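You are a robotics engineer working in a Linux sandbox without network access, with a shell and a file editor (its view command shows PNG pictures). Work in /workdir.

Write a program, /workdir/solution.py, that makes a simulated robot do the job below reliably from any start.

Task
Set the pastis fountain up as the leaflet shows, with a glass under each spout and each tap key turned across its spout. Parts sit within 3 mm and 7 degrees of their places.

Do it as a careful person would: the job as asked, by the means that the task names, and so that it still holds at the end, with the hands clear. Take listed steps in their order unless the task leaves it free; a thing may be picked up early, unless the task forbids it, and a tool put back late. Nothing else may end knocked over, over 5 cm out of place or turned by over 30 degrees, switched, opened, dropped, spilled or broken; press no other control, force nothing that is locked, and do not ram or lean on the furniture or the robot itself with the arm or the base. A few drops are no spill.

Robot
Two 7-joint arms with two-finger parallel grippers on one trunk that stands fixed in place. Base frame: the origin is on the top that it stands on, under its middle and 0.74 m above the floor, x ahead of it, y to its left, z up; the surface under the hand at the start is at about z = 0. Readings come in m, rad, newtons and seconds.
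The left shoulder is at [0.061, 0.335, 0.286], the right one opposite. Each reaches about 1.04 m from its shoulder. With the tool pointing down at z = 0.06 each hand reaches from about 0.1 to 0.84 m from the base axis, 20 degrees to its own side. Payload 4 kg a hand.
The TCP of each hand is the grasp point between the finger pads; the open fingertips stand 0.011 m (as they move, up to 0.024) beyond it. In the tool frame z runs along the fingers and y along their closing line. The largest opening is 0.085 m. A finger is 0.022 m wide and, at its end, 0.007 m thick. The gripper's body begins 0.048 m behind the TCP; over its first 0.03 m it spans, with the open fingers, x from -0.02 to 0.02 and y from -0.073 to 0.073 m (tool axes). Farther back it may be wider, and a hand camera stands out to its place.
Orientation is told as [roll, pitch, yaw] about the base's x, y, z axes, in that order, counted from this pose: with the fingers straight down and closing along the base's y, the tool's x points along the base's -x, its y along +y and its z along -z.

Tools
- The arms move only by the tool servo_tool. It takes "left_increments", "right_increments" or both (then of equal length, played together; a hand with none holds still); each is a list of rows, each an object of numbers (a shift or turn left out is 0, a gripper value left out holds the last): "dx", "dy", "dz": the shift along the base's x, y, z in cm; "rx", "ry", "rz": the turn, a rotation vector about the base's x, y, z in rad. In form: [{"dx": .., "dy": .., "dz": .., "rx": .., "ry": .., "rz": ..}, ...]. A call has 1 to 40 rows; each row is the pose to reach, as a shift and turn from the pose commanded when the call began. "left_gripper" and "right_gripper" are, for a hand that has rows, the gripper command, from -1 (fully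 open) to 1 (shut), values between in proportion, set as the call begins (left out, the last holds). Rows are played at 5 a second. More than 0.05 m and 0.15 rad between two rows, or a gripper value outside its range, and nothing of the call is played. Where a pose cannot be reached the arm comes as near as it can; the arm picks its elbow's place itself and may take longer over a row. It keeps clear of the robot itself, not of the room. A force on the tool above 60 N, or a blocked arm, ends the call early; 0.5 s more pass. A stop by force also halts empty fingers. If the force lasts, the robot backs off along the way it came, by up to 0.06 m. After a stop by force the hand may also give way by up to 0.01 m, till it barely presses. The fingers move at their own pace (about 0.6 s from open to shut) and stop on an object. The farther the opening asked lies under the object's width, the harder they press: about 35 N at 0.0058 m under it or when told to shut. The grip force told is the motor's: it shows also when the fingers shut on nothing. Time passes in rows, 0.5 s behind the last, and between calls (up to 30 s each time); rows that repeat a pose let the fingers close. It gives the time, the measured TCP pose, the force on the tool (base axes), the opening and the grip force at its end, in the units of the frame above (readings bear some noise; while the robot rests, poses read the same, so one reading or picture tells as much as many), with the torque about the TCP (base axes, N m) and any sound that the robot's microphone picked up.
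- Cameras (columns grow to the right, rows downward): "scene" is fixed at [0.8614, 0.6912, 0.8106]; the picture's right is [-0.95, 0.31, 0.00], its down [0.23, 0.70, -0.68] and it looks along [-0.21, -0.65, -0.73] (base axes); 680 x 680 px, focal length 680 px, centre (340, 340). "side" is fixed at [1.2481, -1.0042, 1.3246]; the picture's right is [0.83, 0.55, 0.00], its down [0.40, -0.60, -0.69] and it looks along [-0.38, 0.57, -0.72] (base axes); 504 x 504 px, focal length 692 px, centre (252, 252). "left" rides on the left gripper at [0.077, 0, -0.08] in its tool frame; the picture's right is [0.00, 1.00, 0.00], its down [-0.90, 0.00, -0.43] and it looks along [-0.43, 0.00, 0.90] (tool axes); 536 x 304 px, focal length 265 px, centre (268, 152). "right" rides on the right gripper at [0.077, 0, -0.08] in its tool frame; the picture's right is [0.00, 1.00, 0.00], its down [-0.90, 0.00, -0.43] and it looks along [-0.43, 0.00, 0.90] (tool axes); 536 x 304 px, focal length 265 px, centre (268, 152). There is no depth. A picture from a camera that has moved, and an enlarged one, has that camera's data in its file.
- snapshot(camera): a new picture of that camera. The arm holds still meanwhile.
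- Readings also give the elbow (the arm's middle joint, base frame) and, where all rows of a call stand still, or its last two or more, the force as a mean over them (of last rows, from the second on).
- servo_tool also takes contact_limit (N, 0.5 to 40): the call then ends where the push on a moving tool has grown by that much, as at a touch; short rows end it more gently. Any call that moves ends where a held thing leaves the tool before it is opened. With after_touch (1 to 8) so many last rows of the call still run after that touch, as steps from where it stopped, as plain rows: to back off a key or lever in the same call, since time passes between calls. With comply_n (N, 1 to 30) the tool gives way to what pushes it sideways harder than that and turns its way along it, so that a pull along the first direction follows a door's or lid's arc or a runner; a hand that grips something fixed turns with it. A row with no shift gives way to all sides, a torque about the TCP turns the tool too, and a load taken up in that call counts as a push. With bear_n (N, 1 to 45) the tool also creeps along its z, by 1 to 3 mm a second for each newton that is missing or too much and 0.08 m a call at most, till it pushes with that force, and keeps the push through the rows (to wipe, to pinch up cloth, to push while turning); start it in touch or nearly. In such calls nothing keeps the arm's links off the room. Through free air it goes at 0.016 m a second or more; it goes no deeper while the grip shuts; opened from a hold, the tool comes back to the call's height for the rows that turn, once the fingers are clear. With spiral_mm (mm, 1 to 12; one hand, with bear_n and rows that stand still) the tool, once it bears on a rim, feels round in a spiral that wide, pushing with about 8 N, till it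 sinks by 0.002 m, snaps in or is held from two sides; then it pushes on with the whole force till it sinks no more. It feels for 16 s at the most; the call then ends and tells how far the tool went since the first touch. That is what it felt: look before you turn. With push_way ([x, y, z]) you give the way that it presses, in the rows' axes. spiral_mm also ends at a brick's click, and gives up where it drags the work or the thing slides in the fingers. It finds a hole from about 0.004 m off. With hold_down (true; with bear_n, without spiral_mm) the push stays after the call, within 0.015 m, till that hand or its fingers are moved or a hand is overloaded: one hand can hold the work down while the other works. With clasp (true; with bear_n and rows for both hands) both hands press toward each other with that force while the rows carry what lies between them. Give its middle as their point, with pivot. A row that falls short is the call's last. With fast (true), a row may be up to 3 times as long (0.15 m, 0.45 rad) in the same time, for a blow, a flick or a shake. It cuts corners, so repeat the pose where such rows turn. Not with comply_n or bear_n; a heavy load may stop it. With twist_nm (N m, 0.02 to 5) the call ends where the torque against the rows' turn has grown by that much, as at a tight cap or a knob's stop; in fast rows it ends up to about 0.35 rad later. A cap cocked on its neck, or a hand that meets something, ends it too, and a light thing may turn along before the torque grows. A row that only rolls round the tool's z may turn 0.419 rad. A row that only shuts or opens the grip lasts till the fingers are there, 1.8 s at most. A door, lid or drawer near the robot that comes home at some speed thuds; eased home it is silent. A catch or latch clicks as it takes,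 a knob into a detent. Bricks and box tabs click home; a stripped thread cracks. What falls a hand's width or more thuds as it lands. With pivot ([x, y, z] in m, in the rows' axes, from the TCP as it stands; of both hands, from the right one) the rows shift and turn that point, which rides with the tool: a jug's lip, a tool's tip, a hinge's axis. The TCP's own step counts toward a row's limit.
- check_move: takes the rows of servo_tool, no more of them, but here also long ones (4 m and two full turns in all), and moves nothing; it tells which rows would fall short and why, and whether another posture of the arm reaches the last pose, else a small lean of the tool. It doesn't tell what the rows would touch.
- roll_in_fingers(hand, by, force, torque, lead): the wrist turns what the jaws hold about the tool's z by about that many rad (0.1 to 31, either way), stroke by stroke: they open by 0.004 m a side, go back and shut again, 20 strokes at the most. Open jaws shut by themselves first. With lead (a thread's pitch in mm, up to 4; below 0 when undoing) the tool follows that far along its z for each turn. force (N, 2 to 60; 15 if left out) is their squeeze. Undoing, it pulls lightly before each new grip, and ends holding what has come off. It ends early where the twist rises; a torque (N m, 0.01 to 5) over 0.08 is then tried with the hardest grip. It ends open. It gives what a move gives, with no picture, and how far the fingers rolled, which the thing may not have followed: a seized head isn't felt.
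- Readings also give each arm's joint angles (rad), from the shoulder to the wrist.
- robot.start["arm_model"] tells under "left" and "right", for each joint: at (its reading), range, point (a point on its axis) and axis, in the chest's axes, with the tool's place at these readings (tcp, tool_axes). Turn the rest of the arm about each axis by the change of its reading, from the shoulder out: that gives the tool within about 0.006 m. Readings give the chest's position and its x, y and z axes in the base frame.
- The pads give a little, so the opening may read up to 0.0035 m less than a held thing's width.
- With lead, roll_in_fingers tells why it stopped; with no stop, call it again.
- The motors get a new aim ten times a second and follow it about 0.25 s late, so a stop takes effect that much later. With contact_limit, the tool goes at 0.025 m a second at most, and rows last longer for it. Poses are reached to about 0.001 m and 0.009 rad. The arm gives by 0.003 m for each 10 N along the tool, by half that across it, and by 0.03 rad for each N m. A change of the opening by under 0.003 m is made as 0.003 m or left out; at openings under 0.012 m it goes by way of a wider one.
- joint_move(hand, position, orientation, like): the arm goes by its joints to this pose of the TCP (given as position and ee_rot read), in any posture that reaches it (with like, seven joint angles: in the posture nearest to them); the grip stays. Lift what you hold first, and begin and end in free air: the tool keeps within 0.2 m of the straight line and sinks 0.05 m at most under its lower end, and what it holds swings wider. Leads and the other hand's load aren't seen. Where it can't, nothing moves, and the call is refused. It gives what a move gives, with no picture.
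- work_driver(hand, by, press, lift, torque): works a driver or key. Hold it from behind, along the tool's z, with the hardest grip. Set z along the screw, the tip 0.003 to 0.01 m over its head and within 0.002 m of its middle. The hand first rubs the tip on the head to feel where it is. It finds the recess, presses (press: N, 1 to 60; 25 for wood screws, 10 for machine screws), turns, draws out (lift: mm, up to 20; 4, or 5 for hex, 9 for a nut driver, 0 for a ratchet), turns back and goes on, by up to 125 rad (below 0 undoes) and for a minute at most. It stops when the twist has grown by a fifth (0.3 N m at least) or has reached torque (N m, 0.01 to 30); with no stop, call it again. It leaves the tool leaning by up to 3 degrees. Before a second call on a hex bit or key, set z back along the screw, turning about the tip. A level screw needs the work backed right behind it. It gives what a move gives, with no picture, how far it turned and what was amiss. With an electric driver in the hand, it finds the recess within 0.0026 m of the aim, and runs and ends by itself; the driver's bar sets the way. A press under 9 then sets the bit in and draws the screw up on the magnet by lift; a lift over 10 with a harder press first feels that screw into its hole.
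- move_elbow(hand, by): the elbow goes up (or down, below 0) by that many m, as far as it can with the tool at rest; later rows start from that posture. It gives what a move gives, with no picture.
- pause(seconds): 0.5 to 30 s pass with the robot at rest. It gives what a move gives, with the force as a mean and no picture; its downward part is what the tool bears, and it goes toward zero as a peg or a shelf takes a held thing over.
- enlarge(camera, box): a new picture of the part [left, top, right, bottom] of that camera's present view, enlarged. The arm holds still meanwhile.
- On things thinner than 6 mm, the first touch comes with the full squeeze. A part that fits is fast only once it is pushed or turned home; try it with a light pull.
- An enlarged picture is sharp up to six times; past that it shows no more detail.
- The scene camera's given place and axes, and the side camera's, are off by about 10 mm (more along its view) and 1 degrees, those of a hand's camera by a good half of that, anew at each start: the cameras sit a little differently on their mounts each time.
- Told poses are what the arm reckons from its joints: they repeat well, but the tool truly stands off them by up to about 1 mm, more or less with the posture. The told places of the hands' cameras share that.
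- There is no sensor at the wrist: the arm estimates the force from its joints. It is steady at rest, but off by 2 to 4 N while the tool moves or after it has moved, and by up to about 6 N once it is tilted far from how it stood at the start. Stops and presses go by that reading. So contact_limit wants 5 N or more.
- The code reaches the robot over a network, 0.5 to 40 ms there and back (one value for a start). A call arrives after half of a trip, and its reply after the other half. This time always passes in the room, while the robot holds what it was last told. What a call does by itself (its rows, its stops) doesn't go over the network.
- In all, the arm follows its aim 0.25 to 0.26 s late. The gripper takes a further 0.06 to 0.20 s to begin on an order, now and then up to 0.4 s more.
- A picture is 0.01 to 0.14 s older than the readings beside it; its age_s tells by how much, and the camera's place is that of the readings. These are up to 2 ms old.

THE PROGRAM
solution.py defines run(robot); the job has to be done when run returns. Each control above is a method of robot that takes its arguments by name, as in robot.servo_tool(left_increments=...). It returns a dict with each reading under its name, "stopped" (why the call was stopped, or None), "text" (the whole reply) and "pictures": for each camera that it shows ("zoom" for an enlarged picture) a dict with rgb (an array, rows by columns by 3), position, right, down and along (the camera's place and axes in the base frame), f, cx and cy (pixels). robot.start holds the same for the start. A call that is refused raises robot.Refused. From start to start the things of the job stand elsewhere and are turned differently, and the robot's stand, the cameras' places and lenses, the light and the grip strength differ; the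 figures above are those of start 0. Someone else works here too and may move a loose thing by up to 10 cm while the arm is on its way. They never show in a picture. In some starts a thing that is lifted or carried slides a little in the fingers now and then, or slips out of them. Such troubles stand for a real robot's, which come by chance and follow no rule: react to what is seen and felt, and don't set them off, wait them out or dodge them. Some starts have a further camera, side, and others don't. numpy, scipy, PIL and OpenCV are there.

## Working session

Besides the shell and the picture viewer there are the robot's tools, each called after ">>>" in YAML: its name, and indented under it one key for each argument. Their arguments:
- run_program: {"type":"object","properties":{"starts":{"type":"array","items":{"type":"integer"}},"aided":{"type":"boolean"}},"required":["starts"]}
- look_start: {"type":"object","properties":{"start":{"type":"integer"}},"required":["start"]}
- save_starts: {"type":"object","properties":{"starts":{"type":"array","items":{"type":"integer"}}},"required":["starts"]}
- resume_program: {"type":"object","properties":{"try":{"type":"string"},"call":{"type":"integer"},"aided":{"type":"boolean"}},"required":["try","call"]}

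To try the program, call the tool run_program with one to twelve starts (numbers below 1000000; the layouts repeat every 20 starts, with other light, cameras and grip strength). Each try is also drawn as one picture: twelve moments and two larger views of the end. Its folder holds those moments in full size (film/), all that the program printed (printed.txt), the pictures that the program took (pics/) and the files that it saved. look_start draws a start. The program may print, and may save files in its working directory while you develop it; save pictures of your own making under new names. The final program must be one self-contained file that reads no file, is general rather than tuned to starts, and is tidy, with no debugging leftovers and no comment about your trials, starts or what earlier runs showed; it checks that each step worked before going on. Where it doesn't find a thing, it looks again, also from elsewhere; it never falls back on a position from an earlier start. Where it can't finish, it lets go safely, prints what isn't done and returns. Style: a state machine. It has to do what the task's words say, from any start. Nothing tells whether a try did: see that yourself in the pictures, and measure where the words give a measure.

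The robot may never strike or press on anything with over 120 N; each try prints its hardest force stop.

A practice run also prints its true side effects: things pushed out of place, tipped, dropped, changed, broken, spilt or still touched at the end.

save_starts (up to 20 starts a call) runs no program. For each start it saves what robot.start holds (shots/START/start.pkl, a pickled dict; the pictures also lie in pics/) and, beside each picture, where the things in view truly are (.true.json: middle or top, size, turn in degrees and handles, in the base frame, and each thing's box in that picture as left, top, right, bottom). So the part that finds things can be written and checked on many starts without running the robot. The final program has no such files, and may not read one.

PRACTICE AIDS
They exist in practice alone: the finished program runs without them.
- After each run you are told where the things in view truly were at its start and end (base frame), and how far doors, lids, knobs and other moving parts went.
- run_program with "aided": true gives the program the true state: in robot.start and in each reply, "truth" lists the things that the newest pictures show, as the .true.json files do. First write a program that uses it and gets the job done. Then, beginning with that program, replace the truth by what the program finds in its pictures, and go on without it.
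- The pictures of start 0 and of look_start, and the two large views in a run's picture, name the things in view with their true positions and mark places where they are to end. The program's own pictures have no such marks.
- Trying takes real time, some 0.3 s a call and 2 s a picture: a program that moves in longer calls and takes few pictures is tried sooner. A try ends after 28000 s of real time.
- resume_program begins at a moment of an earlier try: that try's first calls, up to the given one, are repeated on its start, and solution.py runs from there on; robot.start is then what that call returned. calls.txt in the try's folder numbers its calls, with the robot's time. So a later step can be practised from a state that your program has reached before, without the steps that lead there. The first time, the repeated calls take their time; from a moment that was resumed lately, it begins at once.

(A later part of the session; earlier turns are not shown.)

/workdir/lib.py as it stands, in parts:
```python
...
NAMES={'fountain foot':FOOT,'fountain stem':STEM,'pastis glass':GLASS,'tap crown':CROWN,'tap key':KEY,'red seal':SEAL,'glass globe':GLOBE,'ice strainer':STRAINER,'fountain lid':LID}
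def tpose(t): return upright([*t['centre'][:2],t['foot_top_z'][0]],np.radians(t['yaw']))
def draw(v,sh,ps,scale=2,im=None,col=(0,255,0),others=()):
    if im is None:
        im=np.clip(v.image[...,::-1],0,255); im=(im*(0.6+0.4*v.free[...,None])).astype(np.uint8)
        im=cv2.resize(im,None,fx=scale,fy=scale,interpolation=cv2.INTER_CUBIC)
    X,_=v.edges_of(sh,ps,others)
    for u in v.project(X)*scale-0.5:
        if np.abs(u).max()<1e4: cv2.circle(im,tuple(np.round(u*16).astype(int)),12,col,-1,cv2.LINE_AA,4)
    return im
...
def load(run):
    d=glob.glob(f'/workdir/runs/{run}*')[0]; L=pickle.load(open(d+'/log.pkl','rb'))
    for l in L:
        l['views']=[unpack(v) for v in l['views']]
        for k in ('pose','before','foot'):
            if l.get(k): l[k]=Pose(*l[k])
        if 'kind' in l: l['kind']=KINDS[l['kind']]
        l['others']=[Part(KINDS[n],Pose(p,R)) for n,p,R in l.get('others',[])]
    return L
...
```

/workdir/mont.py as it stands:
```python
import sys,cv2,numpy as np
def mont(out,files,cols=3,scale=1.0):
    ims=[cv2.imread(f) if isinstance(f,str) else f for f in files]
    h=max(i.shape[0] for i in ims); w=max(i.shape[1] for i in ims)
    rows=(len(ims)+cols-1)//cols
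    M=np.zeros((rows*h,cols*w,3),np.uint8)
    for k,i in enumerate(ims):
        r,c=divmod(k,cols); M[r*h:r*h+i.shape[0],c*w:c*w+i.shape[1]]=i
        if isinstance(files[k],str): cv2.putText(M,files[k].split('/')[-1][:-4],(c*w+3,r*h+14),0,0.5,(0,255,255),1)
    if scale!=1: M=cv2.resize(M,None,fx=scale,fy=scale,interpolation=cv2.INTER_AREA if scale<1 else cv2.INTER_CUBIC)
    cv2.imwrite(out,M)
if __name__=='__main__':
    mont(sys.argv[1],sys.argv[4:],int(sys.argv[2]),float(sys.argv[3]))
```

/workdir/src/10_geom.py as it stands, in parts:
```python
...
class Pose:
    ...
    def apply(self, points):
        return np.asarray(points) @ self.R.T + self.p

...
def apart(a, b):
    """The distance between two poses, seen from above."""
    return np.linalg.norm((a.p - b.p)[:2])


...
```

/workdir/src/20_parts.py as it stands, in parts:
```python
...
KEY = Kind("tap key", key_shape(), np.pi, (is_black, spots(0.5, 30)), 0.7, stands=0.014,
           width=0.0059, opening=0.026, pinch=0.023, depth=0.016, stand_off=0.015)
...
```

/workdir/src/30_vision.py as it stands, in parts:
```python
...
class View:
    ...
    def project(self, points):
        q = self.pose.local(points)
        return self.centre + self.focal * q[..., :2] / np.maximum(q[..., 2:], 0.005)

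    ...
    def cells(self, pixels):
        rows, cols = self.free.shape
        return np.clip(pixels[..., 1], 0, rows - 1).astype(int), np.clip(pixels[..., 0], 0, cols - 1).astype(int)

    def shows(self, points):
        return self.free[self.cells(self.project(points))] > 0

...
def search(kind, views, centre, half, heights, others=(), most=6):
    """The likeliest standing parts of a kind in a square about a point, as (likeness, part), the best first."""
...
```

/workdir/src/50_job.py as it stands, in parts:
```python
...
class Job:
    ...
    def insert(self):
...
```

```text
[521 t884.6] load strainer 0.87 [0.6104 0.0547 0.2626] 67.5 moved [-0.03  0.17  0.11] [-0.1  0.   0. ] truth [0.61, 0.055, 0.284] [0.263, 0.304] 93.0 0 err [ 0.4 -0.3 -0.4]
[522 t886.6] miss [0.3326 0.1777 0.0088]
[523 t892.8] insert False gap 0.0088 [ 0.2  1.8 -1.8] [ 0.0326 -0.3223  0.0088]
[526 t895.1] verify strainer 0.87 [0.6103 0.0539 0.2193] 3.0 moved [ 0.07 -0.47 -0.57] [ 0.1  0.  -0. ] truth [0.61, 0.054, 0.241] [0.22, 0.261] 93.0 0 err [ 0.3 -0.1 -0.7]
[528 t899.2] examine lid 1.14 [0.6799 0.2963 0.012 ] 0.0 truth [0.679, 0.297, 0.03] [0.012, 0.047] 93.0 0 err [ 0.9 -0.7  0. ]
[530 t900.4] examine lid 1.09 [0.6796 0.2966 0.012 ] 0.0 truth [0.679, 0.297, 0.03] [0.012, 0.047] 93.0 0 err [ 0.6 -0.4  0. ]
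[535 t906.5] load lid 0.86 [0.6798 0.2959 0.0373] 67.4 moved [ 0.33 -0.65  0.47] [ 0.4 -0.3  0. ] truth [0.68, 0.296, 0.055] [0.037, 0.072] 93.0 0 err [-0.2 -0.1  0.3]
[538 t912.7] sight strainer 0.85 [0.6103 0.0538 0.2198] 3.0 truth [0.61, 0.054, 0.241] [0.22, 0.261] 93.0 0 err [ 0.3 -0.2 -0.2]
[540 t914.3] load lid 0.75 [0.6105 0.0541 0.276 ] 67.6 moved [ 0.54 -0.25 -0.04] [0.3 0.1 0. ] truth [0.61, 0.055, 0.293] [0.275, 0.311] 93.0 1 err [ 0.5 -0.9  1. ]
[541 t916.3] miss [-0.4227  0.6135 -0.3253]
[542 t917.3] miss [ 0.0773 -0.6865 -0.5253]
[543 t918.2] miss [ 0.0773 -0.6865 -0.4253]
[544 t919.2] miss [-0.4227  0.4135 -0.5253]
[545 t921.7] insert False gap 0.6792 [ 0.6  1.3 -0.3] [0.6293 0.3889 0.6792]
[548 t924.0] verify lid 0.8 [0.6104 0.0545 0.2535] 3.0 moved [0.09 0.65 0.75] [ 0.4 -0.1 -0. ] truth [0.61, 0.055, 0.271] [0.253, 0.288] 93.0 0 err [ 0.4 -0.5  0.5]

start 13: the program ran to its end; ended at 472 s after 315 calls; force stops 0; side effects: none; picture: runs/009_start13/film.png
truly, at the start (base frame, m): fountain foot middle [0.575, 0.057, 0.021], turned 83.0 degrees; fountain stem middle [0.698, -0.15, 0.063], turned 87.0 degrees; pastis glass middle [0.49, 0.422, 0.049], turned 90.0 degrees; pastis glass middle [0.689, -0.328, 0.049], turned 87.0 degrees; pastis glass middle [0.693, -0.238, 0.049], turned 87.0 degrees; pastis glass middle [0.58, 0.422, 0.049], turned 90.0 degrees; tap crown middle [0.553, -0.181, 0.035], turned 87.0 degrees; tap key middle [0.7, 0.427, 0.033], turned 90.0 degrees; tap key middle [0.606, -0.319, 0.033], turned 87.0 degrees; tap key middle [0.546, -0.316, 0.033], turned 87.0 degrees; tap key middle [0.67, 0.367, 0.033], turned 90.0 degrees; red seal middle [0.477, -0.302, 0.025], turned 87.0 degrees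; glass globe middle [0.515, 0.287, 0.067], turned 90.0 degrees; ice strainer middle [0.627, 0.252, 0.033], turned 90.0 degrees; fountain lid middle [0.705, 0.296, 0.03], turned 90.0 degrees; fountain leaflet middle [0.312, -0.135, 0.133], turned 85.0 degrees
truly, at the end (base frame, m): fountain foot middle [0.575, 0.057, 0.021], turned 83.0 degrees; fountain stem middle [0.575, 0.057, 0.071], turned 83.0 degrees; pastis glass middle [0.526, 0.12, 0.053], turned 113.0 degrees; pastis glass middle [0.512, 0.008, 0.053], turned 87.0 degrees; pastis glass middle [0.624, -0.007, 0.053], turned 88.0 degrees; pastis glass middle [0.638, 0.106, 0.053], turned 90.0 degrees; tap crown middle [0.575, 0.057, 0.131], turned 84.0 degrees; tap key middle [0.537, 0.104, 0.135], turned 39.0 degrees; tap key middle [0.613, 0.011, 0.135], turned 38.0 degrees; tap key middle [0.529, 0.019, 0.135], turned 130.0 degrees; tap key middle [0.622, 0.095, 0.135], turned 129.0 degrees; red seal middle [0.575, 0.057, 0.136], turned 87.0 degrees; glass globe middle [0.576, 0.057, 0.193], turned 90.0 degrees; ice strainer middle [0.576, 0.057, 0.241], turned 90.0 degrees; fountain lid middle [0.576, 0.057, 0.271], turned 90.0 degrees; dark fountain parts board middle [0.595, 0.332, 0.015], turned 90.0 degrees
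lobe 0.55 [0.5743 0.0573 0.1689] 67.4 moved [ 0.02 -0.15 -0.2 ] [-0.1  0.   0. ] truth [0.575, 0.057, 0.224] [0.169, 0.28] 90.0 0 err [-0.7  0.3 -0.1]
[273 t409.1] miss [ 0.357  -0.0964 -0.2241]
[274 t413.0] insert False gap 0.1782 [-0.1  0.3 -1.5] [ 0.449  -0.0232  0.1782]
[277 t415.0] verify globe 0.63 [0.5754 0.0578 0.1377] 84.4 moved [ 0.63  0.27 -0.15] [-0.  -0.1 -0. ] truth [0.576, 0.057, 0.193] [0.138, 0.248] 90.0 0 err [-0.6  0.8 -0.3]
[279 t418.8] examine strainer 1.13 [0.6261 0.2523 0.0119] 0.0 truth [0.627, 0.252, 0.033] [0.012, 0.053] 90.0 0 err [-0.9  0.3 -0.1]
[281 t420.0] examine strainer 1.12 [0.6262 0.2524 0.0118] 0.0 truth [0.627, 0.252, 0.033] [0.012, 0.053] 90.0 0 err [-0.8  0.4 -0.2]
[286 t425.8] load strainer 0.86 [0.6252 0.2526 0.0362] 67.8 moved [-0.87  0.63 -0.74] [ 0.1  0.  -0. ] truth [0.626, 0.252, 0.057] [0.037, 0.078] 90.0 0 err [-0.8  0.6 -0.8]
[288 t430.8] sight globe 0.68 [0.5751 0.058  0.1378] 84.4 truth [0.576, 0.057, 0.193] [0.138, 0.248] 90.0 0 err [-0.9  1.  -0.2]
[290 t432.4] load strainer 0.88 [0.5748 0.0581 0.2626] 67.4 moved [-0.2  -0.27  0.12] [-0.1  0.   0. ] truth [0.576, 0.057, 0.284] [0.263, 0.304] 90.0 0 err [-1.2  1.1 -0.4]
[291 t434.4] miss [ 0.0071 -0.2128 -0.0229]
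[292 t440.5] insert False gap -0.3229 [-0.4  0.6 -0.3] [ 0.1071 -0.1128 -0.3229]
[295 t442.5] verify strainer 0.87 [0.5752 0.0581 0.2194] 84.4 moved [ 0.03  0.09 -0.41] [ 0.  0. -0.] truth [0.576, 0.057, 0.241] [0.22, 0.261] 90.0 0 err [-0.8  1.1 -0.6]
[297 t447.2] examine lid 1.12 [0.7043 0.2972 0.012 ] 0.0 truth [0.705, 0.296, 0.03] [0.012, 0.047] 90.0 0 err [-0.7  1.2  0. ]
[299 t448.4] examine lid 1.07 [0.7036 0.2969 0.012 ] 0.0 truth [0.705, 0.296, 0.03] [0.012, 0.047] 90.0 0 err [-1.4  0.9  0. ]
[304 t453.9] load lid 0.87 [0.7025 0.2966 0.0375] 67.7 moved [-1.15  0.12  0.44] [ 0.4 -0.1  0. ] truth [0.703, 0.296, 0.055] [0.037, 0.072] 90.0 0 err [-0.5  0.6  0.5]
[307 t460.1] sight strainer 0.87 [0.5752 0.0578 0.2198] 84.4 truth [0.576, 0.057, 0.241] [0.22, 0.261] 90.0 0 err [-0.8  0.8 -0.2]
[309 t461.7] load lid 0.79 [0.575  0.0574 0.2757] 67.7 moved [-0.   -0.09 -0.01] [0.2 0.1 0. ] truth [0.576, 0.057, 0.293] [0.275, 0.311] 90.0 1 err [-1.   0.4  0.7]
[310 t463.7] miss [ 0.0303 -0.0053 -0.5364]
[311 t466.2] insert False gap 0.4622 [-0.4  0.3  0.3] [ 0.2183 -0.1414  0.4622]
[314 t468.5] verify lid 0.82 [0.5753 0.0579 0.2534] 84.4 moved [0.16 0.11 0.6 ] [ 0.4 -0.2 -0. ] truth [0.576, 0.057, 0.271] [0.253, 0.288] 90.0 0 err [-0.7  0.9  0.4]

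start 14: the program ran to its end; ended at 507 s after 338 calls; force stops 0; side effects: none; picture: runs/009_start14/film.png
truly, at the start (base frame, m): fountain foot middle [0.601, 0.048, 0.021], turned 91.0 degrees; fountain stem middle [0.696, -0.138, 0.063], turned 91.0 degrees; pastis glass middle [0.486, 0.406, 0.049], turned 92.0 degrees; pastis glass middle [0.7, -0.316, 0.049], turned 91.0 degrees; pastis glass middle [0.698, -0.226, 0.049], turned 91.0 degrees; pastis glass middle [0.576, 0.409, 0.049], turned 92.0 degrees; tap crown middle [0.554, -0.178, 0.035], turned 91.0 degrees; tap key middle [0.695, 0.419, 0.033], turned 92.0 degrees; tap key middle [0.617, -0.312, 0.033], turned 91.0 degrees; tap key middle [0.557, -0.313, 0.033], turned 91.0 degrees; tap key middle [0.668, 0.358, 0.033], turned 92.0 degrees; red seal middle [0.487, -0.305, 0.025], turned 91.0 degrees; glass globe middle [0.516, 0.272, 0.067], turned 92.0 degrees; ice strainer middle [0.629, 0.241, 0.033], turned 92.0 degrees; fountain lid middle [0.705, 0.288, 0.03], turned 92.0 degrees; fountain leaflet middle [0.292, -0.121, 0.133], turned 81.0 degrees
truly, at the end (base frame, m): fountain foot middle [0.601, 0.048, 0.021], turned 91.0 degrees; fountain stem middle [0.601, 0.049, 0.071], turned 91.0 degrees; pastis glass middle [0.656, 0.107, 0.053], turned 92.0 degrees; pastis glass middle [0.546, -0.009, 0.053], turned 91.0 degrees; pastis glass middle [0.659, -0.006, 0.053], turned 92.0 degrees; pastis glass middle [0.543, 0.104, 0.053], turned 115.0 degrees; tap crown middle [0.601, 0.048, 0.131], turned 93.0 degrees; tap key middle [0.556, 0.089, 0.135], turned 47.0 degrees; tap key middle [0.646, 0.008, 0.135], turned 47.0 degrees; tap key middle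 [0.56, 0.004, 0.135], turned 138.0 degrees; tap key middle [0.641, 0.093, 0.135], turned 138.0 degrees; red seal middle [0.601, 0.048, 0.136], turned 91.0 degrees; glass globe middle [0.601, 0.049, 0.193], turned 93.0 degrees; ice strainer middle [0.602, 0.049, 0.241], turned 93.0 degrees; fountain lid middle [0.602, 0.048, 0.271], turned 92.0 degrees; dark fountain parts board middle [0.594, 0.32, 0.015], turned 92.0 degrees
 truth [0.629, 0.241, 0.033] [0.012, 0.053] 92.0 0 err [-0.8  0.7 -0.1]
[294 t441.5] examine strainer 0.0 [0.6283 0.2417 0.0118] 0.0 truth [0.629, 0.241, 0.033] [0.012, 0.053] 92.0 0 err [-0.7  0.7 -0.2]
the strainer is not where it was
[298 t449.7] candidate strainer 1.0594
[299 t449.7] examine strainer 1.14 [0.6282 0.2417 0.012 ] 0.0 truth [0.629, 0.241, 0.033] [0.012, 0.053] 92.0 0 err [-0.8  0.7 -0. ]
[301 t453.1] examine strainer 1.09 [0.6283 0.2418 0.0119] 0.0 truth [0.629, 0.241, 0.033] [0.012, 0.053] 92.0 0 err [-0.7  0.8 -0.1]
[303 t454.3] examine strainer 1.13 [0.6283 0.242  0.0119] 0.0 truth [0.629, 0.241, 0.033] [0.012, 0.053] 92.0 0 err [-0.7  1.  -0.1]
[308 t459.8] load strainer 0.88 [0.6266 0.2422 0.036 ] 67.3 moved [-1.4   0.39 -0.37] [ 0.   0.1 -0. ] truth [0.627, 0.242, 0.057] [0.036, 0.078] 92.0 0 err [-0.4  0.2  0. ]
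[310 t464.8] sight globe 0.72 [0.6002 0.0492 0.1379] 2.9 truth [0.601, 0.049, 0.193] [0.138, 0.248] 93.0 0 err [-0.8  0.2 -0.1]
[312 t466.4] load strainer 0.87 [0.5999 0.0488 0.2631] 67.3 moved [-0.17  0.01 -0.2 ] [0.1 0.1 0. ] truth [0.601, 0.048, 0.284] [0.264, 0.305] 92.0 0 err [-1.1  0.8 -0.9]
[313 t468.3] miss [-0.1502  0.0572  0.621 ]
[314 t474.4] insert False gap -0.479 [-0.7  0.6 -0.5] [ 0.3498 -0.3428 -0.479 ]
[317 t476.4] verify strainer 0.82 [0.6006 0.0491 0.2196] 2.9 moved [ 0.39 -0.07 -0.27] [ 0.1  0.1 -0. ] truth [0.602, 0.049, 0.241] [0.22, 0.261] 92.0 0 err [-1.4  0.1 -0.4]
[319 t481.0] examine lid 1.17 [0.7047 0.2892 0.012 ] 0.0 truth [0.705, 0.288, 0.03] [0.012, 0.047] 92.0 0 err [-0.3  1.2  0. ]
[321 t482.4] examine lid 1.13 [0.7045 0.2894 0.012 ] 0.0 truth [0.705, 0.288, 0.03] [0.012, 0.047] 92.0 0 err [-0.5  1.4  0. ]
[326 t488.4] load lid 0.83 [0.7033 0.2895 0.0375] 67.7 moved [-0.84  0.17  0.7 ] [-0.5  0.2 -0. ] truth [0.704, 0.289, 0.054] [0.037, 0.072] 92.0 0 err [-0.7  0.5  0.5]
[329 t494.4] sight strainer 0.82 [0.6008 0.0489 0.2198] 2.9 truth [0.602, 0.049, 0.241] [0.22, 0.261] 92.0 0 err [-1.2 -0.1 -0.2]
[331 t496.0] load lid 0.8 [0.6003 0.0485 0.2757] 67.2 moved [-0.37 -0.04 -0.03] [-0.1  0.1 -0. ] truth [0.601, 0.048, 0.293] [0.275, 0.31] 92.0 0 err [-0.7  0.5  0.7]
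[332 t497.9] miss [-0.2278 -0.6272  0.567 ]
[333 t498.8] miss [0.3722 0.1728 0.367 ]
[334 t501.6] insert False gap 0.567 [-0.6 -0.2  1.8] [ 0.2722 -0.0272  0.567 ]
[337 t503.8] verify lid 0.83 [0.6013 0.0488 0.2535] 2.9 moved [ 0.54 -0.11  0.7 ] [ 0.4 -0.2 -0. ] truth [0.602, 0.048, 0.271] [0.253, 0.288] 92.0 0 err [-0.7  0.8  0.5]

start 15: the program ran to its end; ended at 775 s after 509 calls; force stops 0; side effects: none; picture: runs/009_start15/film.png
truly, at the start (base frame, m): fountain foot middle [0.579, 0.043, 0.021], turned 84.0 degrees; fountain stem middle [0.698, -0.144, 0.063], turned 90.0 degrees; pastis glass middle [0.47, 0.43, 0.049], turned 92.0 degrees; pastis glass middle [0.698, -0.322, 0.049], turned 90.0 degrees; pastis glass middle [0.698, -0.232, 0.049], turned 90.0 degrees; pastis glass middle [0.56, 0.433, 0.049], turned 92.0 degrees; tap crown middle [0.555, -0.182, 0.035], turned 90.0 degrees; tap key middle [0.679, 0.443, 0.033], turned 92.0 degrees; tap key middle [0.615, -0.317, 0.033], turned 90.0 degrees; tap key middle [0.555, -0.317, 0.033], turned 90.0 degrees; tap key middle [0.652, 0.382, 0.033], turned 92.0 degrees; red seal middle [0.485, -0.307, 0.025], turned 90.0 degrees; glass globe middle [0.499, 0.296, 0.067], turned 92.0 degrees; ice strainer middle [0.613, 0.265, 0.033], turned 92.0 degrees; fountain lid middle [0.689, 0.312, 0.03], turned 92.0 degrees; fountain leaflet middle [0.307, -0.164, 0.133], turned 92.0 degrees
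truly, at the end (base frame, m): fountain foot middle [0.579, 0.043, 0.021], turned 84.0 degrees; fountain stem middle [0.579, 0.043, 0.071], turned 84.0 degrees; pastis glass middle [0.641, 0.094, 0.053], turned 92.0 degrees; pastis glass middle [0.518, -0.008, 0.053], turned 90.0 degrees; pastis glass middle [0.629, -0.018, 0.053], turned 90.0 degrees; pastis glass middle [0.528, 0.105, 0.053], turned 91.0 degrees; tap crown middle [0.579, 0.042, 0.131], turned 84.0 degrees; tap key middle [0.542, 0.089, 0.135], turned 39.0 degrees; tap key middle [0.617, -0.005, 0.135], turned 39.0 degrees; tap key middle [0.532, 0.005, 0.135], turned 129.0 degrees; tap key middle [0.626, 0.08, 0.135], turned 129.0 degrees; red seal middle [0.579, 0.042, 0.136], turned 90.0 degrees; glass globe middle [0.58, 0.042, 0.193], turned 92.0 degrees; ice strainer middle [0.579, 0.041, 0.241], turned 92.0 degrees; fountain lid middle [0.58, 0.041, 0.271], turned 92.0 degrees; dark fountain parts board middle [0.578, 0.344, 0.015], turned 92.0 degrees
ine strainer 0.0 [0.6125 0.2643 0.0118] 0.0 truth [0.613, 0.265, 0.033] [0.012, 0.053] 92.0 0 err [-0.5 -0.7 -0.2]
the strainer is not where it was
[467 t716.5] candidate strainer 1.0553
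[468 t716.5] examine strainer 1.16 [0.6129 0.2643 0.012 ] 0.0 truth [0.613, 0.265, 0.033] [0.012, 0.053] 92.0 0 err [-0.1 -0.7 -0. ]
[470 t719.5] examine strainer 1.15 [0.6127 0.2644 0.0119] 0.0 truth [0.613, 0.265, 0.033] [0.012, 0.053] 92.0 0 err [-0.3 -0.6 -0.1]
[472 t720.8] examine strainer 1.14 [0.6127 0.2644 0.0118] 0.0 truth [0.613, 0.265, 0.033] [0.012, 0.053] 92.0 0 err [-0.3 -0.6 -0.2]
[477 t726.1] load strainer 0.89 [0.614  0.264  0.0364] 67.4 moved [ 0.43 -0.22 -0.06] [ 0.   0.1 -0. ] truth [0.614, 0.265, 0.058] [0.037, 0.078] 92.0 0 err [-0.  -1.  -0.6]
[479 t731.4] sight globe 0.7 [0.5801 0.0412 0.1379] 83.8 truth [0.58, 0.042, 0.193] [0.138, 0.248] 92.0 0 err [ 0.1 -0.8 -0.1]
[481 t733.0] load strainer 0.87 [0.5802 0.0415 0.2629] 67.5 moved [ 0.43  0.05 -0.1 ] [-0.1 -0.   0. ] truth [0.58, 0.042, 0.284] [0.263, 0.305] 92.0 0 err [ 0.2 -0.5 -0.1]
[482 t735.0] miss [ 0.7649  0.13   -0.4267]
[483 t735.9] miss [-0.0351  0.83    0.4733]
[484 t736.8] miss [-0.6351 -0.27   -0.2267]
[485 t737.7] miss [-0.5351 -0.27   -0.1267]
[486 t743.8] insert False gap 0.0733 [-1.2  0.1  1. ] [ 0.1649 -0.37    0.0733]
[489 t745.8] verify strainer 0.86 [0.5797 0.0405 0.2194] 83.8 moved [-0.33 -0.76 -0.49] [0.1 0.1 0. ] truth [0.579, 0.041, 0.241] [0.22, 0.261] 92.0 0 err [ 0.7 -0.5 -0.6]
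[491 t750.6] examine lid 1.19 [0.6891 0.3113 0.012 ] 0.0 truth [0.689, 0.312, 0.03] [0.012, 0.047] 92.0 0 err [ 0.1 -0.7 -0. ]
[493 t751.8] examine lid 1.08 [0.6894 0.3115 0.012 ] 0.0 truth [0.689, 0.312, 0.03] [0.012, 0.047] 92.0 0 err [ 0.4 -0.5 -0. ]
[498 t757.1] load lid 0.83 [0.6896 0.311  0.0375] 67.5 moved [ 0.51 -0.49  0.36] [ 0.6 -0.   0. ] truth [0.69, 0.312, 0.055] [0.037, 0.073] 92.0 0 err [-0.4 -1.   0.5]
[501 t763.5] sight strainer 0.88 [0.5798 0.0404 0.2198] 83.8 truth [0.579, 0.041, 0.241] [0.22, 0.261] 92.0 0 err [ 0.8 -0.6 -0.2]
[503 t765.1] load lid 0.8 [0.5791 0.0411 0.2758] 67.5 moved [-0.55  0.78  0.5 ] [0.3 0.2 0. ] truth [0.579, 0.042, 0.293] [0.274, 0.312] 92.0 2 err [ 0.1 -0.9  1.8]
[504 t767.0] miss [-0.0047 -0.2197  0.4733]
[505 t769.8] insert False gap 0.7749 [-1.2 -0.4  3.9] [ 0.5688 -0.6916  0.7749]
[508 t771.8] verify lid 0.85 [0.5801 0.0398 0.2535] 83.8 moved [ 0.28 -0.61  0.74] [ 0.5 -0.2 -0. ] truth [0.58, 0.041, 0.271] [0.253, 0.288] 92.0 0 err [ 0.1 -1.2  0.5]

start 16: the program ran to its end; ended at 490 s after 320 calls; force stops 0; side effects: none; picture: runs/009_start16/film.png
truly, at the start (base frame, m): fountain foot middle [0.565, 0.04, 0.021], turned 87.0 degrees; fountain stem middle [0.697, -0.164, 0.063], turned 89.0 degrees; pastis glass middle [0.473, 0.424, 0.049], turned 94.0 degrees; pastis glass middle [0.693, -0.342, 0.049], turned 89.0 degrees; pastis glass middle [0.695, -0.252, 0.049], turned 89.0 degrees; pastis glass middle [0.563, 0.429, 0.049], turned 94.0 degrees; tap crown middle [0.553, -0.199, 0.035], turned 89.0 degrees; tap key middle [0.682, 0.442, 0.033], turned 94.0 degrees; tap key middle [0.61, -0.335, 0.033], turned 89.0 degrees; tap key middle [0.55, -0.334, 0.033], turned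 89.0 degrees; tap key middle [0.656, 0.381, 0.033], turned 94.0 degrees; red seal middle [0.481, -0.322, 0.025], turned 89.0 degrees; glass globe middle [0.507, 0.29, 0.067], turned 94.0 degrees; ice strainer middle [0.621, 0.263, 0.033], turned 94.0 degrees; fountain lid middle [0.696, 0.312, 0.03], turned 94.0 degrees; fountain leaflet middle [0.316, -0.158, 0.133], turned 93.0 degrees
truly, at the end (base frame, m): fountain foot middle [0.565, 0.04, 0.021], turned 87.0 degrees; fountain stem middle [0.565, 0.04, 0.071], turned 87.0 degrees; pastis glass middle [0.511, 0.1, 0.053], turned 116.0 degrees; pastis glass middle [0.506, -0.014, 0.053], turned 89.0 degrees; pastis glass middle [0.618, -0.02, 0.053], turned 94.0 degrees; pastis glass middle [0.625, 0.095, 0.053], turned 94.0 degrees; tap crown middle [0.565, 0.04, 0.131], turned 86.0 degrees; tap key middle [0.526, 0.085, 0.135], turned 41.0 degrees; tap key middle [0.605, -0.005, 0.135], turned 41.0 degrees; tap key middle [0.519, 0.001, 0.135], turned 131.0 degrees; tap key middle [0.61, 0.08, 0.135], turned 132.0 degrees; red seal middle [0.565, 0.04, 0.136], turned 89.0 degrees; glass globe middle [0.564, 0.041, 0.193], turned 94.0 degrees; ice strainer middle [0.564, 0.04, 0.241], turned 94.0 degrees; fountain lid middle [0.564, 0.041, 0.271], turned 94.0 degrees; dark fountain parts board middle [0.584, 0.341, 0.015], turned 94.0 degrees
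169 ] 67.5 moved [0.37 0.07 0.44] [ 0.  -0.1 -0. ] truth [0.565, 0.04, 0.224] [0.169, 0.279] 94.0 0 err [ 0.2 -0.   0. ]
[277 t423.6] miss [ 0.605  -0.8347  0.071 ]
[278 t424.5] miss [0.105  0.5653 0.771 ]
[279 t428.7] insert False gap -0.129 [-0.8 -0.2 -1.9] [-0.395   0.2653 -0.129 ]
[282 t430.7] verify globe 0.66 [0.5645 0.0408 0.1377] 86.0 moved [-0.44  0.32 -0.25] [ 0.  0. -0.] truth [0.564, 0.041, 0.193] [0.138, 0.248] 94.0 0 err [ 0.5 -0.2 -0.3]
[284 t434.6] examine strainer 1.16 [0.6216 0.2633 0.0119] 0.0 truth [0.621, 0.263, 0.033] [0.012, 0.053] 94.0 0 err [ 0.6  0.3 -0.1]
[286 t435.9] examine strainer 1.14 [0.6217 0.2632 0.0119] 0.0 truth [0.621, 0.263, 0.033] [0.012, 0.053] 94.0 0 err [ 0.7  0.2 -0.1]
[291 t441.1] load strainer 0.9 [0.622  0.2638 0.0364] 67.4 moved [ 0.22 -0.17 -0.18] [-0.   0.1 -0. ] truth [0.622, 0.263, 0.057] [0.037, 0.078] 94.0 0 err [-0.   0.8 -0.6]
[293 t446.6] sight globe 0.71 [0.5644 0.0406 0.1379] 86.0 truth [0.564, 0.041, 0.193] [0.138, 0.248] 94.0 0 err [ 0.4 -0.4 -0.1]
[295 t448.2] load strainer 0.86 [0.5645 0.0403 0.2633] 67.5 moved [ 0.19 -0.24 -0.15] [ 0.  0. -0.] truth [0.564, 0.04, 0.284] [0.264, 0.305] 94.0 0 err [ 0.5  0.3 -0.7]
[296 t450.2] miss [-0.2133 -0.3328  0.2355]
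[297 t456.4] insert False gap -0.3645 [ 0.7  1.1 -2.1] [-0.3133 -0.1328 -0.3645]
[300 t458.6] verify strainer 0.86 [0.5643 0.0405 0.2196] 86.0 moved [-0.14 -0.05 -0.33] [-0.   0.1  0. ] truth [0.564, 0.04, 0.241] [0.22, 0.261] 94.0 0 err [ 0.3  0.5 -0.4]
[302 t463.5] examine lid 1.19 [0.6965 0.3128 0.012 ] -0.0 truth [0.696, 0.312, 0.03] [0.012, 0.047] 94.0 0 err [0.5 0.8 0. ]
[304 t464.7] examine lid 1.1 [0.6966 0.3125 0.012 ] -0.0 truth [0.696, 0.312, 0.03] [0.012, 0.047] 94.0 0 err [0.6 0.5 0. ]
[309 t470.5] load lid 0.84 [0.6976 0.312  0.0378] 67.4 moved [ 0.43 -0.31  0.4 ] [ 0.1  0.4 -0. ] truth [0.697, 0.312, 0.055] [0.038, 0.073] 94.0 0 err [ 0.6 -0.  -0.2]
[312 t477.3] sight strainer 0.89 [0.5643 0.0403 0.2199] 86.0 truth [0.564, 0.04, 0.241] [0.22, 0.261] 94.0 0 err [ 0.3  0.3 -0.1]
[314 t478.9] load lid 0.8 [0.5638 0.0399 0.2766] 67.9 moved [-0.35 -0.27 -0.18] [ 0.3 -0.1  0. ] truth [0.563, 0.04, 0.294] [0.276, 0.311] 94.0 0 err [ 0.8 -0.1  0.6]
[315 t480.9] miss [-0.1819  0.4799  0.2073]
[316 t483.6] insert False gap 0.5087 [-0.5  0.   0.6] [0.0054 0.4445 0.5087]
[319 t485.9] verify lid 0.81 [0.5641 0.0408 0.2536] 86.0 moved [-0.18  0.58  0.76] [ 0.5 -0.2 -0. ] truth [0.564, 0.041, 0.271] [0.253, 0.288] 94.0 0 err [ 0.1 -0.2  0.6]
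```

```bash
cd /workdir && du -sh runs/009* | tr '\n' ' '; df -h . | tail -1; for s in 4 5 6 7 8 9 12 13 14 15 16; do echo "== $s"; grep -v "^\[" runs/009_start$s/printed.txt | cut -c1-220 | uniq -c | head -12; done
```

```text
7.9M	runs/009_start10 111M	runs/009_start12 53M	runs/009_start13 54M	runs/009_start14 103M	runs/009_start15 62M	runs/009_start16 113M	runs/009_start4 2.0G	runs/009_start5 63M	runs/009_start6 1.6G	runs/009_start7 57M	runs/009_start8 54M	runs/009_start9 /dev/vda        252G  6.0G   76G   8% /
== 4
     17 the tap key is not where it was
== 5
   1356 the glass is not where it was
== 6
== 7
    815 the glass is not where it was
== 8
      1    |153| stopped in row 5 (right hand): the held thing left the tool; the commanded pose is now the measured one
      1 carry: the crown has left the fingers
      1    |305| heard: thud
      1    |305| stopped in row 9 (left hand): the held thing left the tool; the commanded pose is now the measured one
      1 carry: the strainer has left the fingers
== 9
== 12
     21 the strainer is not where it was
== 13
== 14
      2 the strainer is not where it was
== 15
      1 the glass is not where it was
     18 the strainer is not where it was
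== 16
      1 the glass is not where it was
```

```bash
cd /workdir && for s in 4 5 7 12; do echo "== $s"; grep -E "candidate|examine" runs/009_start$s/printed.txt | head -44 | sed -E 's/truth.*err/err/' | cut -c1-110 | awk '/candidate/{c=$NF; next} {print c, $0; c=""}' | grep -E "glass|strainer" | head -12; done
```

```text
== 4
1.078 [26 t54.6] examine strainer 1.16 [0.6019 0.2592 0.012 ] -0.0 err [-2.1 -0.8 -0. ]
0.9615 [28 t54.6] examine glass 1.15 [0.4478 0.4141 0.012 ] -0.0 err [-1.2  0.1  0. ]
0.9229 [29 t54.6] examine glass 1.14 [0.5373 0.4235 0.012 ] -0.0 err [-1.7 -0.5  0. ]
0.6569 [33 t54.6] examine glass 0.0 [0.6354 0.1539 0.012 ] 0.0 err [  96.4 -270.1   -0. ]
0.8926 [43 t80.2] examine glass 1.16 [ 0.6913 -0.2406  0.012 ] 0.0 err [-0.7  0.4  0. ]
0.8179 [45 t80.2] examine glass 1.1 [ 0.6961 -0.3305  0.012 ] 0.0 err [0.1 0.5 0. ]
 [65 t121.4] examine glass 1.04 [ 0.6911 -0.2409  0.012 ] 0.0 err [-0.9  0.1  0. ]
 [67 t122.6] examine glass 1.05 [ 0.6912 -0.2408  0.012 ] 0.0 err [-0.8  0.2  0. ]
 [84 t146.6] examine glass 1.18 [0.5374 0.4238 0.0121] -0.0 err [-1.6 -0.2  0.1]
 [86 t148.6] examine glass 1.17 [0.5374 0.4236 0.0121] 0.0 err [-1.6 -0.4  0.1]
 [103 t174.2] examine glass 1.09 [ 0.6961 -0.3308  0.012 ] 0.0 err [0.1 0.2 0. ]
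 [105 t175.4] examine glass 1.05 [ 0.6961 -0.3305  0.012 ] 0.0 err [ 0.1  0.5 -0. ]
== 5
1.0412 [26 t53.6] examine strainer 1.11 [0.6193 0.2737 0.012 ] 0.0 err [ 1.3  0.7 -0. ]
0.9747 [28 t53.6] examine glass 1.17 [0.4808 0.4422 0.012 ] 0.0 err [1.8 0.2 0. ]
0.8702 [30 t53.6] examine glass 1.08 [0.5707 0.4431 0.012 ] 0.0 err [1.7 1.1 0. ]
0.6014 [33 t53.6] examine glass 0.0 [0.5933 0.1623 0.012 ] 0.0 err [  24.3 -279.7   -0. ]
0.5892 [34 t53.6] examine glass 0.88 [0.6949 0.1825 0.012 ] 0.0 err [ 125.9 -259.5   -0. ]
0.7852 [45 t79.5] examine glass 1.09 [ 0.6895 -0.2334  0.012 ] -0.0 err [ 0.5 -0.4  0. ]
 [71 t129.1] examine glass -0.01 [0.6881 0.1893 0.012 ] 0.0 err [ 119.1 -252.7    0. ]
0.6893 [80 t146.9] examine glass 0.0 [ 0.6013  0.1537 -0.    ] 0.0 err [  32.3 -288.3  -12. ]
0.572 [81 t146.9] examine glass 0.0 [0.5946 0.1615 0.012 ] 0.0 err [  25.6 -280.5   -0. ]
0.5513 [82 t146.9] examine glass 0.89 [0.6684 0.1829 0.012 ] -0.0 err [  99.4 -259.1    0. ]
 [84 t150.8] examine glass -0.09 [0.6633 0.1893 0.012 ] -0.0 err [  94.3 -252.7   -0. ]
0.7018 [93 t168.5] examine glass 0.0 [ 0.601   0.1539 -0.    ] 0.0 err [  32.  -288.1  -12. ]
== 7
1.08 [26 t54.6] examine strainer 0.67 [0.563  0.2451 0.012 ] 0.0 err [ 1.  -3.9 -0. ]
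0.942 [28 t54.6] examine glass 1.24 [0.4447 0.431  0.012 ] -0.0 err [-0.3 -2.   0. ]
0.8766 [30 t54.6] examine glass 1.19 [0.5341 0.4209 0.012 ] 0.0 err [ 0.1 -2.1  0. ]
0.6565 [33 t54.6] examine glass 0.0 [0.5963 0.1392 0.012 ] 0.0 err [  62.3 -283.8   -0. ]
0.6491 [34 t54.6] examine glass 0.64 [0.6834 0.1773 0.012 ] 0.0 err [ 149.4 -245.7    0. ]
0.8091 [46 t80.4] examine glass 1.19 [ 0.6899 -0.2491  0.012 ] -0.0 err [-0.1  0.9  0. ]
 [69 t127.3] examine glass 0.12 [0.6888 0.1848 0.012 ] -0.0 err [ 154.8 -238.2    0. ]
0.6789 [78 t145.2] examine glass 0.0 [ 0.5992  0.1357 -0.    ] 0.0 err [  65.2 -287.3  -12. ]
0.6496 [79 t145.2] examine glass 0.57 [ 0.7132  0.1766 -0.    ] -0.0 err [ 179.2 -246.4  -12. ]
 [81 t149.4] examine glass -0.01 [ 0.706   0.1701 -0.    ] -0.0 err [ 172.  -252.9  -12. ]
0.6936 [90 t167.4] examine glass 0.0 [ 0.5996  0.1354 -0.    ] 0.0 err [  65.6 -287.6  -12. ]
0.6418 [91 t167.4] examine glass 0.62 [0.6818 0.1773 0.012 ] -0.0 err [ 147.8 -245.7    0. ]
== 12
1.0331 [26 t55.8] examine strainer 0.68 [0.6049 0.2464 0.012 ] -0.0 err [ 1.9 -2.6 -0. ]
1.0149 [27 t55.8] examine glass 1.16 [0.4593 0.4118 0.012 ] 0.0 err [ 0.3 -1.2  0. ]
0.9019 [30 t55.8] examine glass 1.15 [0.5491 0.4161 0.012 ] 0.0 err [ 0.1 -0.9  0. ]
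0.6359 [33 t55.8] examine glass 0.0 [0.6346 0.1587 0.012 ] 0.0 err [  85.6 -258.3   -0. ]
0.8425 [43 t81.2] examine glass 1.12 [ 0.6965 -0.3246  0.012 ] -0.0 err [0.5 0.4 0. ]
0.8369 [44 t81.2] examine glass 1.19 [ 0.6933 -0.2345  0.012 ] -0.0 err [0.3 0.5 0. ]
 [65 t123.6] examine glass 1.1 [ 0.693  -0.2342  0.012 ] -0.0 err [0.  0.8 0. ]
 [67 t124.9] examine glass 1.06 [ 0.6929 -0.2345  0.012 ] -0.0 err [-0.1  0.5  0. ]
 [84 t149.7] examine glass 1.13 [0.5488 0.4163 0.012 ] 0.0 err [-0.2 -0.7  0. ]
 [86 t151.0] examine glass 1.05 [0.5488 0.4165 0.0121] 0.0 err [-0.2 -0.5  0.1]
 [103 t177.2] examine glass 1.1 [ 0.6964 -0.3245  0.012 ] -0.0 err [0.4 0.5 0. ]
 [105 t178.5] examine glass 1.1 [ 0.6962 -0.3243  0.012 ] -0.0 err [0.2 0.7 0. ]
```

```bash
cd /workdir && for s in 5 7; do ls runs/009_start$s/pics | sort | tail -n +200 | sed "s|^|runs/009_start$s/pics/|" | xargs rm -f; head -300 runs/009_start$s/printed.txt > tmp/p.txt; mv tmp/p.txt runs/009_start$s/printed.txt; ls runs/009_start$s; done; ls runs/009_start5/pics | head -30 | tr '\n' ' '
cat > tmp/t7.py <<'EOF'
import sys; sys.path.insert(0,'/workdir')
from lib import *
import collections
D=collections.defaultdict(list); bad=[]
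for run in ['009_start%d'%s for s in (4,6,8,9,12,13,14,15,16)]:
    cnt=collections.Counter()
    for l in load(run+'/'):
        if l['tag']!='examine' or not l['kind'].colour: continue
        k=l['kind']; v=l['views'][0]; pts=l['pose'].apply(k.colour[1]); sh=v.shows(pts)
        ts=[t for t in v.picture['truth'] if NAMES.get(t['name']) is k and apart(tpose(t),l['pose'])<0.005]
        if not ts or not sh.any(): continue
        c=np.median(v.image[v.cells(v.project(pts[sh]))],axis=0); cnt[k.name]+=1
        if cnt[k.name]<=(12 if k is KEY else 3): D[k.name].append((run,c,k.colour[0](*c)))
        if not k.colour[0](*c) and cnt[k.name,'b']<1: cnt[k.name,'b']+=1; bad.append(draw(v,k.shape,l['pose'],1))
for k,L in D.items():
    C=np.array([c for _,c,_ in L]); print(k,len(L),'fail',sum(not o for *_,o in L),'max',np.percentile(C.max(1),[0,50,90,100]).round(),'b/r',np.percentile(C[:,2]/C[:,0],[0,10,50,90,100]).round(2),'g/r',np.percentile(C[:,1]/C[:,0],[0,50,100]).round(2),'b/g',np.percentile(C[:,2]/C[:,1],[0,50,100]).round(2))
mont('tmp/a.png',bad,3)
EOF
sed -i "s|glob.glob(f'/workdir/runs/{run}\*')\[0\]|glob.glob(f'/workdir/runs/{run.rstrip(\"/\")}')[0]|" lib.py; python3 tmp/t7.py
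```

```text
calls.txt
film
film.png
pics
printed.txt
solution.py
calls.txt
film
film.png
pics
printed.txt
solution.py
000_left.json 000_left.png 000_right.json 000_right.png 000_scene.json 000_scene.png 000_side.json 000_side.png 004_zoom.json 004_zoom.png 006_zoom.json 006_zoom.png 009_zoom.json 009_zoom.png 011_zoom.json 011_zoom.png 016_zoom.json 016_zoom.png 019_zoom.json 019_zoom.png 021_zoom.json 021_zoom.png 024_zoom.json 024_zoom.png 029_zoom.json 029_zoom.png 032_zoom.json 032_zoom.png 033_zoom.json 033_zoom.png strainer 27 fail 3 max [ 52.  80. 117. 142.] b/r [0.54 0.6  0.64 0.69 0.76] g/r [0.8  0.84 0.89] b/g [0.67 0.77 0.85]
tap key 108 fail 0 max [ 6. 24. 50. 62.] b/r [0.61 0.67 0.81 1.   1.1 ] g/r [0.69 0.89 1.03] b/g [0.77 0.91 1.1 ]
lid 27 fail 0 max [113. 166. 202. 222.] b/r [0.28 0.3  0.33 0.37 0.4 ] g/r [0.69 0.75 0.8 ] b/g [0.4  0.45 0.49]
seal 27 fail 0 max [131. 156. 173. 183.] b/r [0.19 0.21 0.23 0.25 0.26] g/r [0.3  0.33 0.36] b/g [0.65 0.69 0.74]
stem 27 fail 0 max [ 81. 109. 128. 143.] b/r [0.13 0.14 0.15 0.18 0.2 ] g/r [0.53 0.58 0.61] b/g [0.23 0.27 0.33]
crown 27 fail 0 max [ 80.  97. 142. 182.] b/r [0.15 0.16 0.2  0.25 0.29] g/r [0.58 0.64 0.69] b/g [0.24 0.31 0.42]
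```

View /workdir/tmp/a.png

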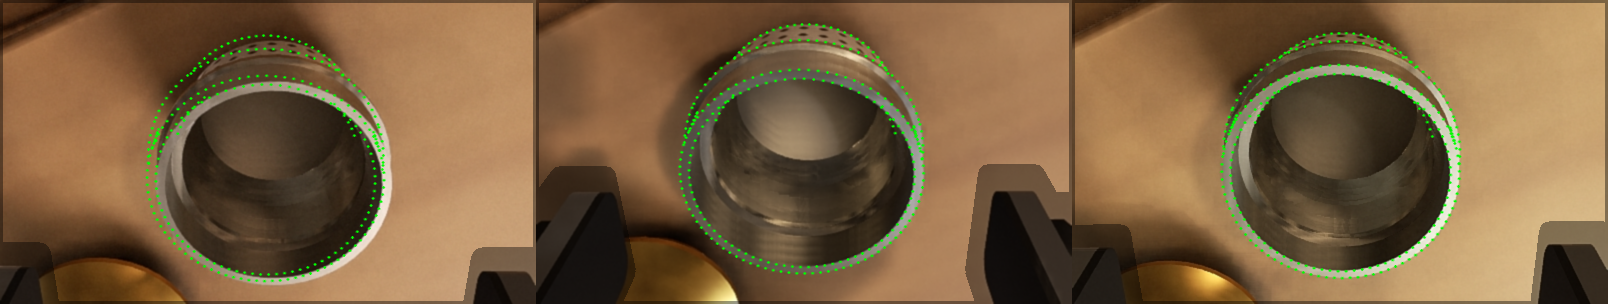

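```bash
cd /workdir && grep -n -B3 -A5 -m1 "is not where" runs/009_start4/printed.txt | cut -c1-170; echo; grep -A3 -B3 -m1 "glass is not" runs/009_start15/printed.txt | cut -c1-170;  echo; grep -A3 -B2 -m1 "glass is not" runs/009_start16/printed.txt | cut -c1-170; echo; grep -B3 -A5 "crown has left" runs/009_start8/printed.txt | cut -c1-200; echo ==== slides; for s in 4 6 8 9 12 13 14 15 16; do grep -E "\] load" runs/009_start$s/printed.txt | python3 -c "
import sys,re
for l in sys.stdin:
    m=re.search(r'load (.*?) (-?[\d.]+) \[.*moved \[(.*?)\] \[(.*?)\] truth.*\] ([\d.]+) (\d+) err \[(.*?)\]',l)
    mv=[float(x) for x in m[3].split()]; r=[float(x) for x in m[4].split()]
    if max(map(abs,mv))>2 or max(map(abs,r))>1.5 or int(m[6])>1 or (float(m[2])<0.5 and 'key' not in m[1]) or float(m[2])<0.25: print($s,l.split(']')[0],m[1],m[2],mv,r,'yaw',m[5],'tilt',m[6],'err',m[7])
"; done
```

```text
87-[155 t248.5] insert False gap 0.4647 [-0.1  0.3 -1.9] [0.2778 0.1686 0.4647]
88-[158 t250.5] verify crown 0.74 [0.6084 0.0535 0.1076] 1.7 moved [-0.12  0.18 -0.4 ] [-0.1  0.1 -0. ] truth [0.608, 0.053, 0.131] [0.108, 0.154] 92.0 0 err [ 0.4  0.5 -
89-[161 t258.3] examine tap key -0.0 [0.7436 0.1949 0.014 ] 29.9 truth [0.634, 0.379, 0.033] [0.014, 0.051] 96.0 0 err [ 109.6 -184.1    0. ]
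90:the tap key is not where it was
91-[165 t265.0] candidate tap key 0.5525
92-[166 t265.0] examine tap key 0.0 [0.6187 0.2744 0.012 ] 113.2 truth [0.634, 0.379, 0.033] [0.014, 0.051] 96.0 0 err [ -15.3 -104.6   -2. ]
93-[166 t265.0] candidate tap key 0.5344
94-[167 t265.0] examine tap key 0.0 [0.6215 0.2397 0.014 ] 53.7 truth [0.634, 0.379, 0.033] [0.014, 0.051] 96.0 0 err [ -12.5 -139.3   -0. ]
95-[171 t279.6] candidate tap key 0.7078

[91 t145.8] verify glass 0.73 [ 0.6296 -0.0188  0.0161] 84.5 moved [-0.12  0.36  0.09] [-0.3 -0.2  0. ] truth [0.629, -0.018, 0.053] [0.016, 0.09] 90.0 0 err [ 0.6 -0.8  
[94 t152.1] examine glass 1.24 [0.5595 0.4325 0.012 ] 0.0 truth [0.56, 0.433, 0.049] [0.012, 0.086] 92.0 0 err [-0.5 -0.5  0. ]
[96 t153.3] examine glass 0.07 [0.562 0.426 0.012] 0.0 truth [0.588, 0.385, 0.049] [0.012, 0.086] 94.0 0 err [-26.  41.   0.]
the glass is not where it was
[100 t160.7] candidate glass 1.0179
[101 t160.7] examine glass 1.33 [0.6047 0.3558 0.012 ] 0.0 truth [0.605, 0.357, 0.049] [0.012, 0.086] 92.0 0 err [-0.3 -1.2  0. ]
[103 t163.8] examine glass 1.23 [0.6049 0.3561 0.012 ] 0.0 truth [0.605, 0.357, 0.049] [0.012, 0.086] 92.0 0 err [-0.1 -0.9  0. ]

[66 t121.6] verify stem 0.74 [0.5635 0.0408 0.0203] 88.1 moved [-0.08 -0.26  0.63] [-0.2  0.1  0.7] truth [0.565, 0.04, 0.071] [0.02, 0.122] 87.0 0 err [-1.5  0.8  0.3]
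[68 t124.9] examine glass 0.07 [ 0.6869 -0.2454  0.012 ] 0.0 truth [0.673, -0.191, 0.049] [0.012, 0.086] 93.0 0 err [ 13.9 -54.4   0. ]
the glass is not where it was
[72 t133.0] candidate glass 0.9844
[73 t133.0] examine glass 1.09 [ 0.6722 -0.1898  0.012 ] 0.0 truth [0.673, -0.191, 0.049] [0.012, 0.086] 93.0 0 err [-0.8  1.2  0. ]
[75 t136.2] examine glass 1.04 [ 0.6723 -0.1895  0.012 ] 0.0 truth [0.673, -0.191, 0.049] [0.012, 0.086] 93.0 0 err [-0.7  1.5  0. ]

[147 t231.3] examine crown 1.05 [ 0.5536 -0.1854  0.0119] -1.3 truth [0.554, -0.186, 0.035] [0.012, 0.058] 89.0 0 err [-0.4  0.6 -0.1]
[152 t239.0] load crown 0.7 [ 0.5535 -0.1865  0.0367] -91.3 moved [ 0.26  0.23 -0.32] [ 0.2 -0.  -0.2] truth [0.554, -0.187, 0.06] [0.037, 0.083] 89.0 0 err [-0.5  0.5 -0.3]
   |153| stopped in row 5 (right hand): the held thing left the tool; the commanded pose is now the measured one
carry: the crown has left the fingers
[153 t240.3] recover at [ 0.5535 -0.186   0.1556] 0.038 0.1
[('tap crown', [0.552, -0.187, 0.035], 88.0, 0)]
[('tap crown', [0.552, -0.187, 0.035], 88.0, 0)]
[161 t250.0] candidate crown 0.926
[162 t250.0] examine crown 1.04 [ 0.5516 -0.1863  0.012 ] 87.8 truth [0.552, -0.187, 0.035] [0.012, 0.058] 88.0 0 err [-0.4  0.7 -0. ]
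==== slides
4 [445 t932.7 tap key 0.21 [0.01, 0.95, -0.34] [0.2, -0.2, -0.0] yaw 48.0 tilt 0 err -0.5 -0.4 -2.7
8 [251 t386.1 tap key 0.42 [-2.02, -0.23, 0.37] [-0.2, 0.5, -0.0] yaw 35.0 tilt 0 err -1.3  0.4  0.5
8 [341 t512.9 lid 0.82 [-1.02, 0.93, 1.08] [-0.2, 0.6, -0.0] yaw 92.0 tilt 2 err -0.6  0.7  2.3
8 [346 t521.4 lid 0.47 [2.08, 3.25, 1.32] [-0.2, 0.4, -0.0] yaw 95.0 tilt 3 err -0.9 -0.9  3.2
9 [246 t376.9 seal 0.79 [0.7, 0.09, 0.48] [0.6, -1.5, 0.0] yaw 95.0 tilt 3 err  1.1 -0.7  0.5
14 [180 t276.5 tap key 0.24 [0.1, -0.62, 0.26] [-0.3, -0.3, 0.0] yaw 136.0 tilt 0 err -0.7  0.6 -0.5
15 [270 t394.6 seal 0.84 [-0.51, -0.33, 0.05] [-0.5, 1.2, 0.0] yaw 90.0 tilt 2 err -0.  -0.6  0. 
15 [503 t765.1 lid 0.8 [-0.55, 0.78, 0.5] [0.3, 0.2, 0.0] yaw 92.0 tilt 2 err  0.1 -0.9  1.8
```

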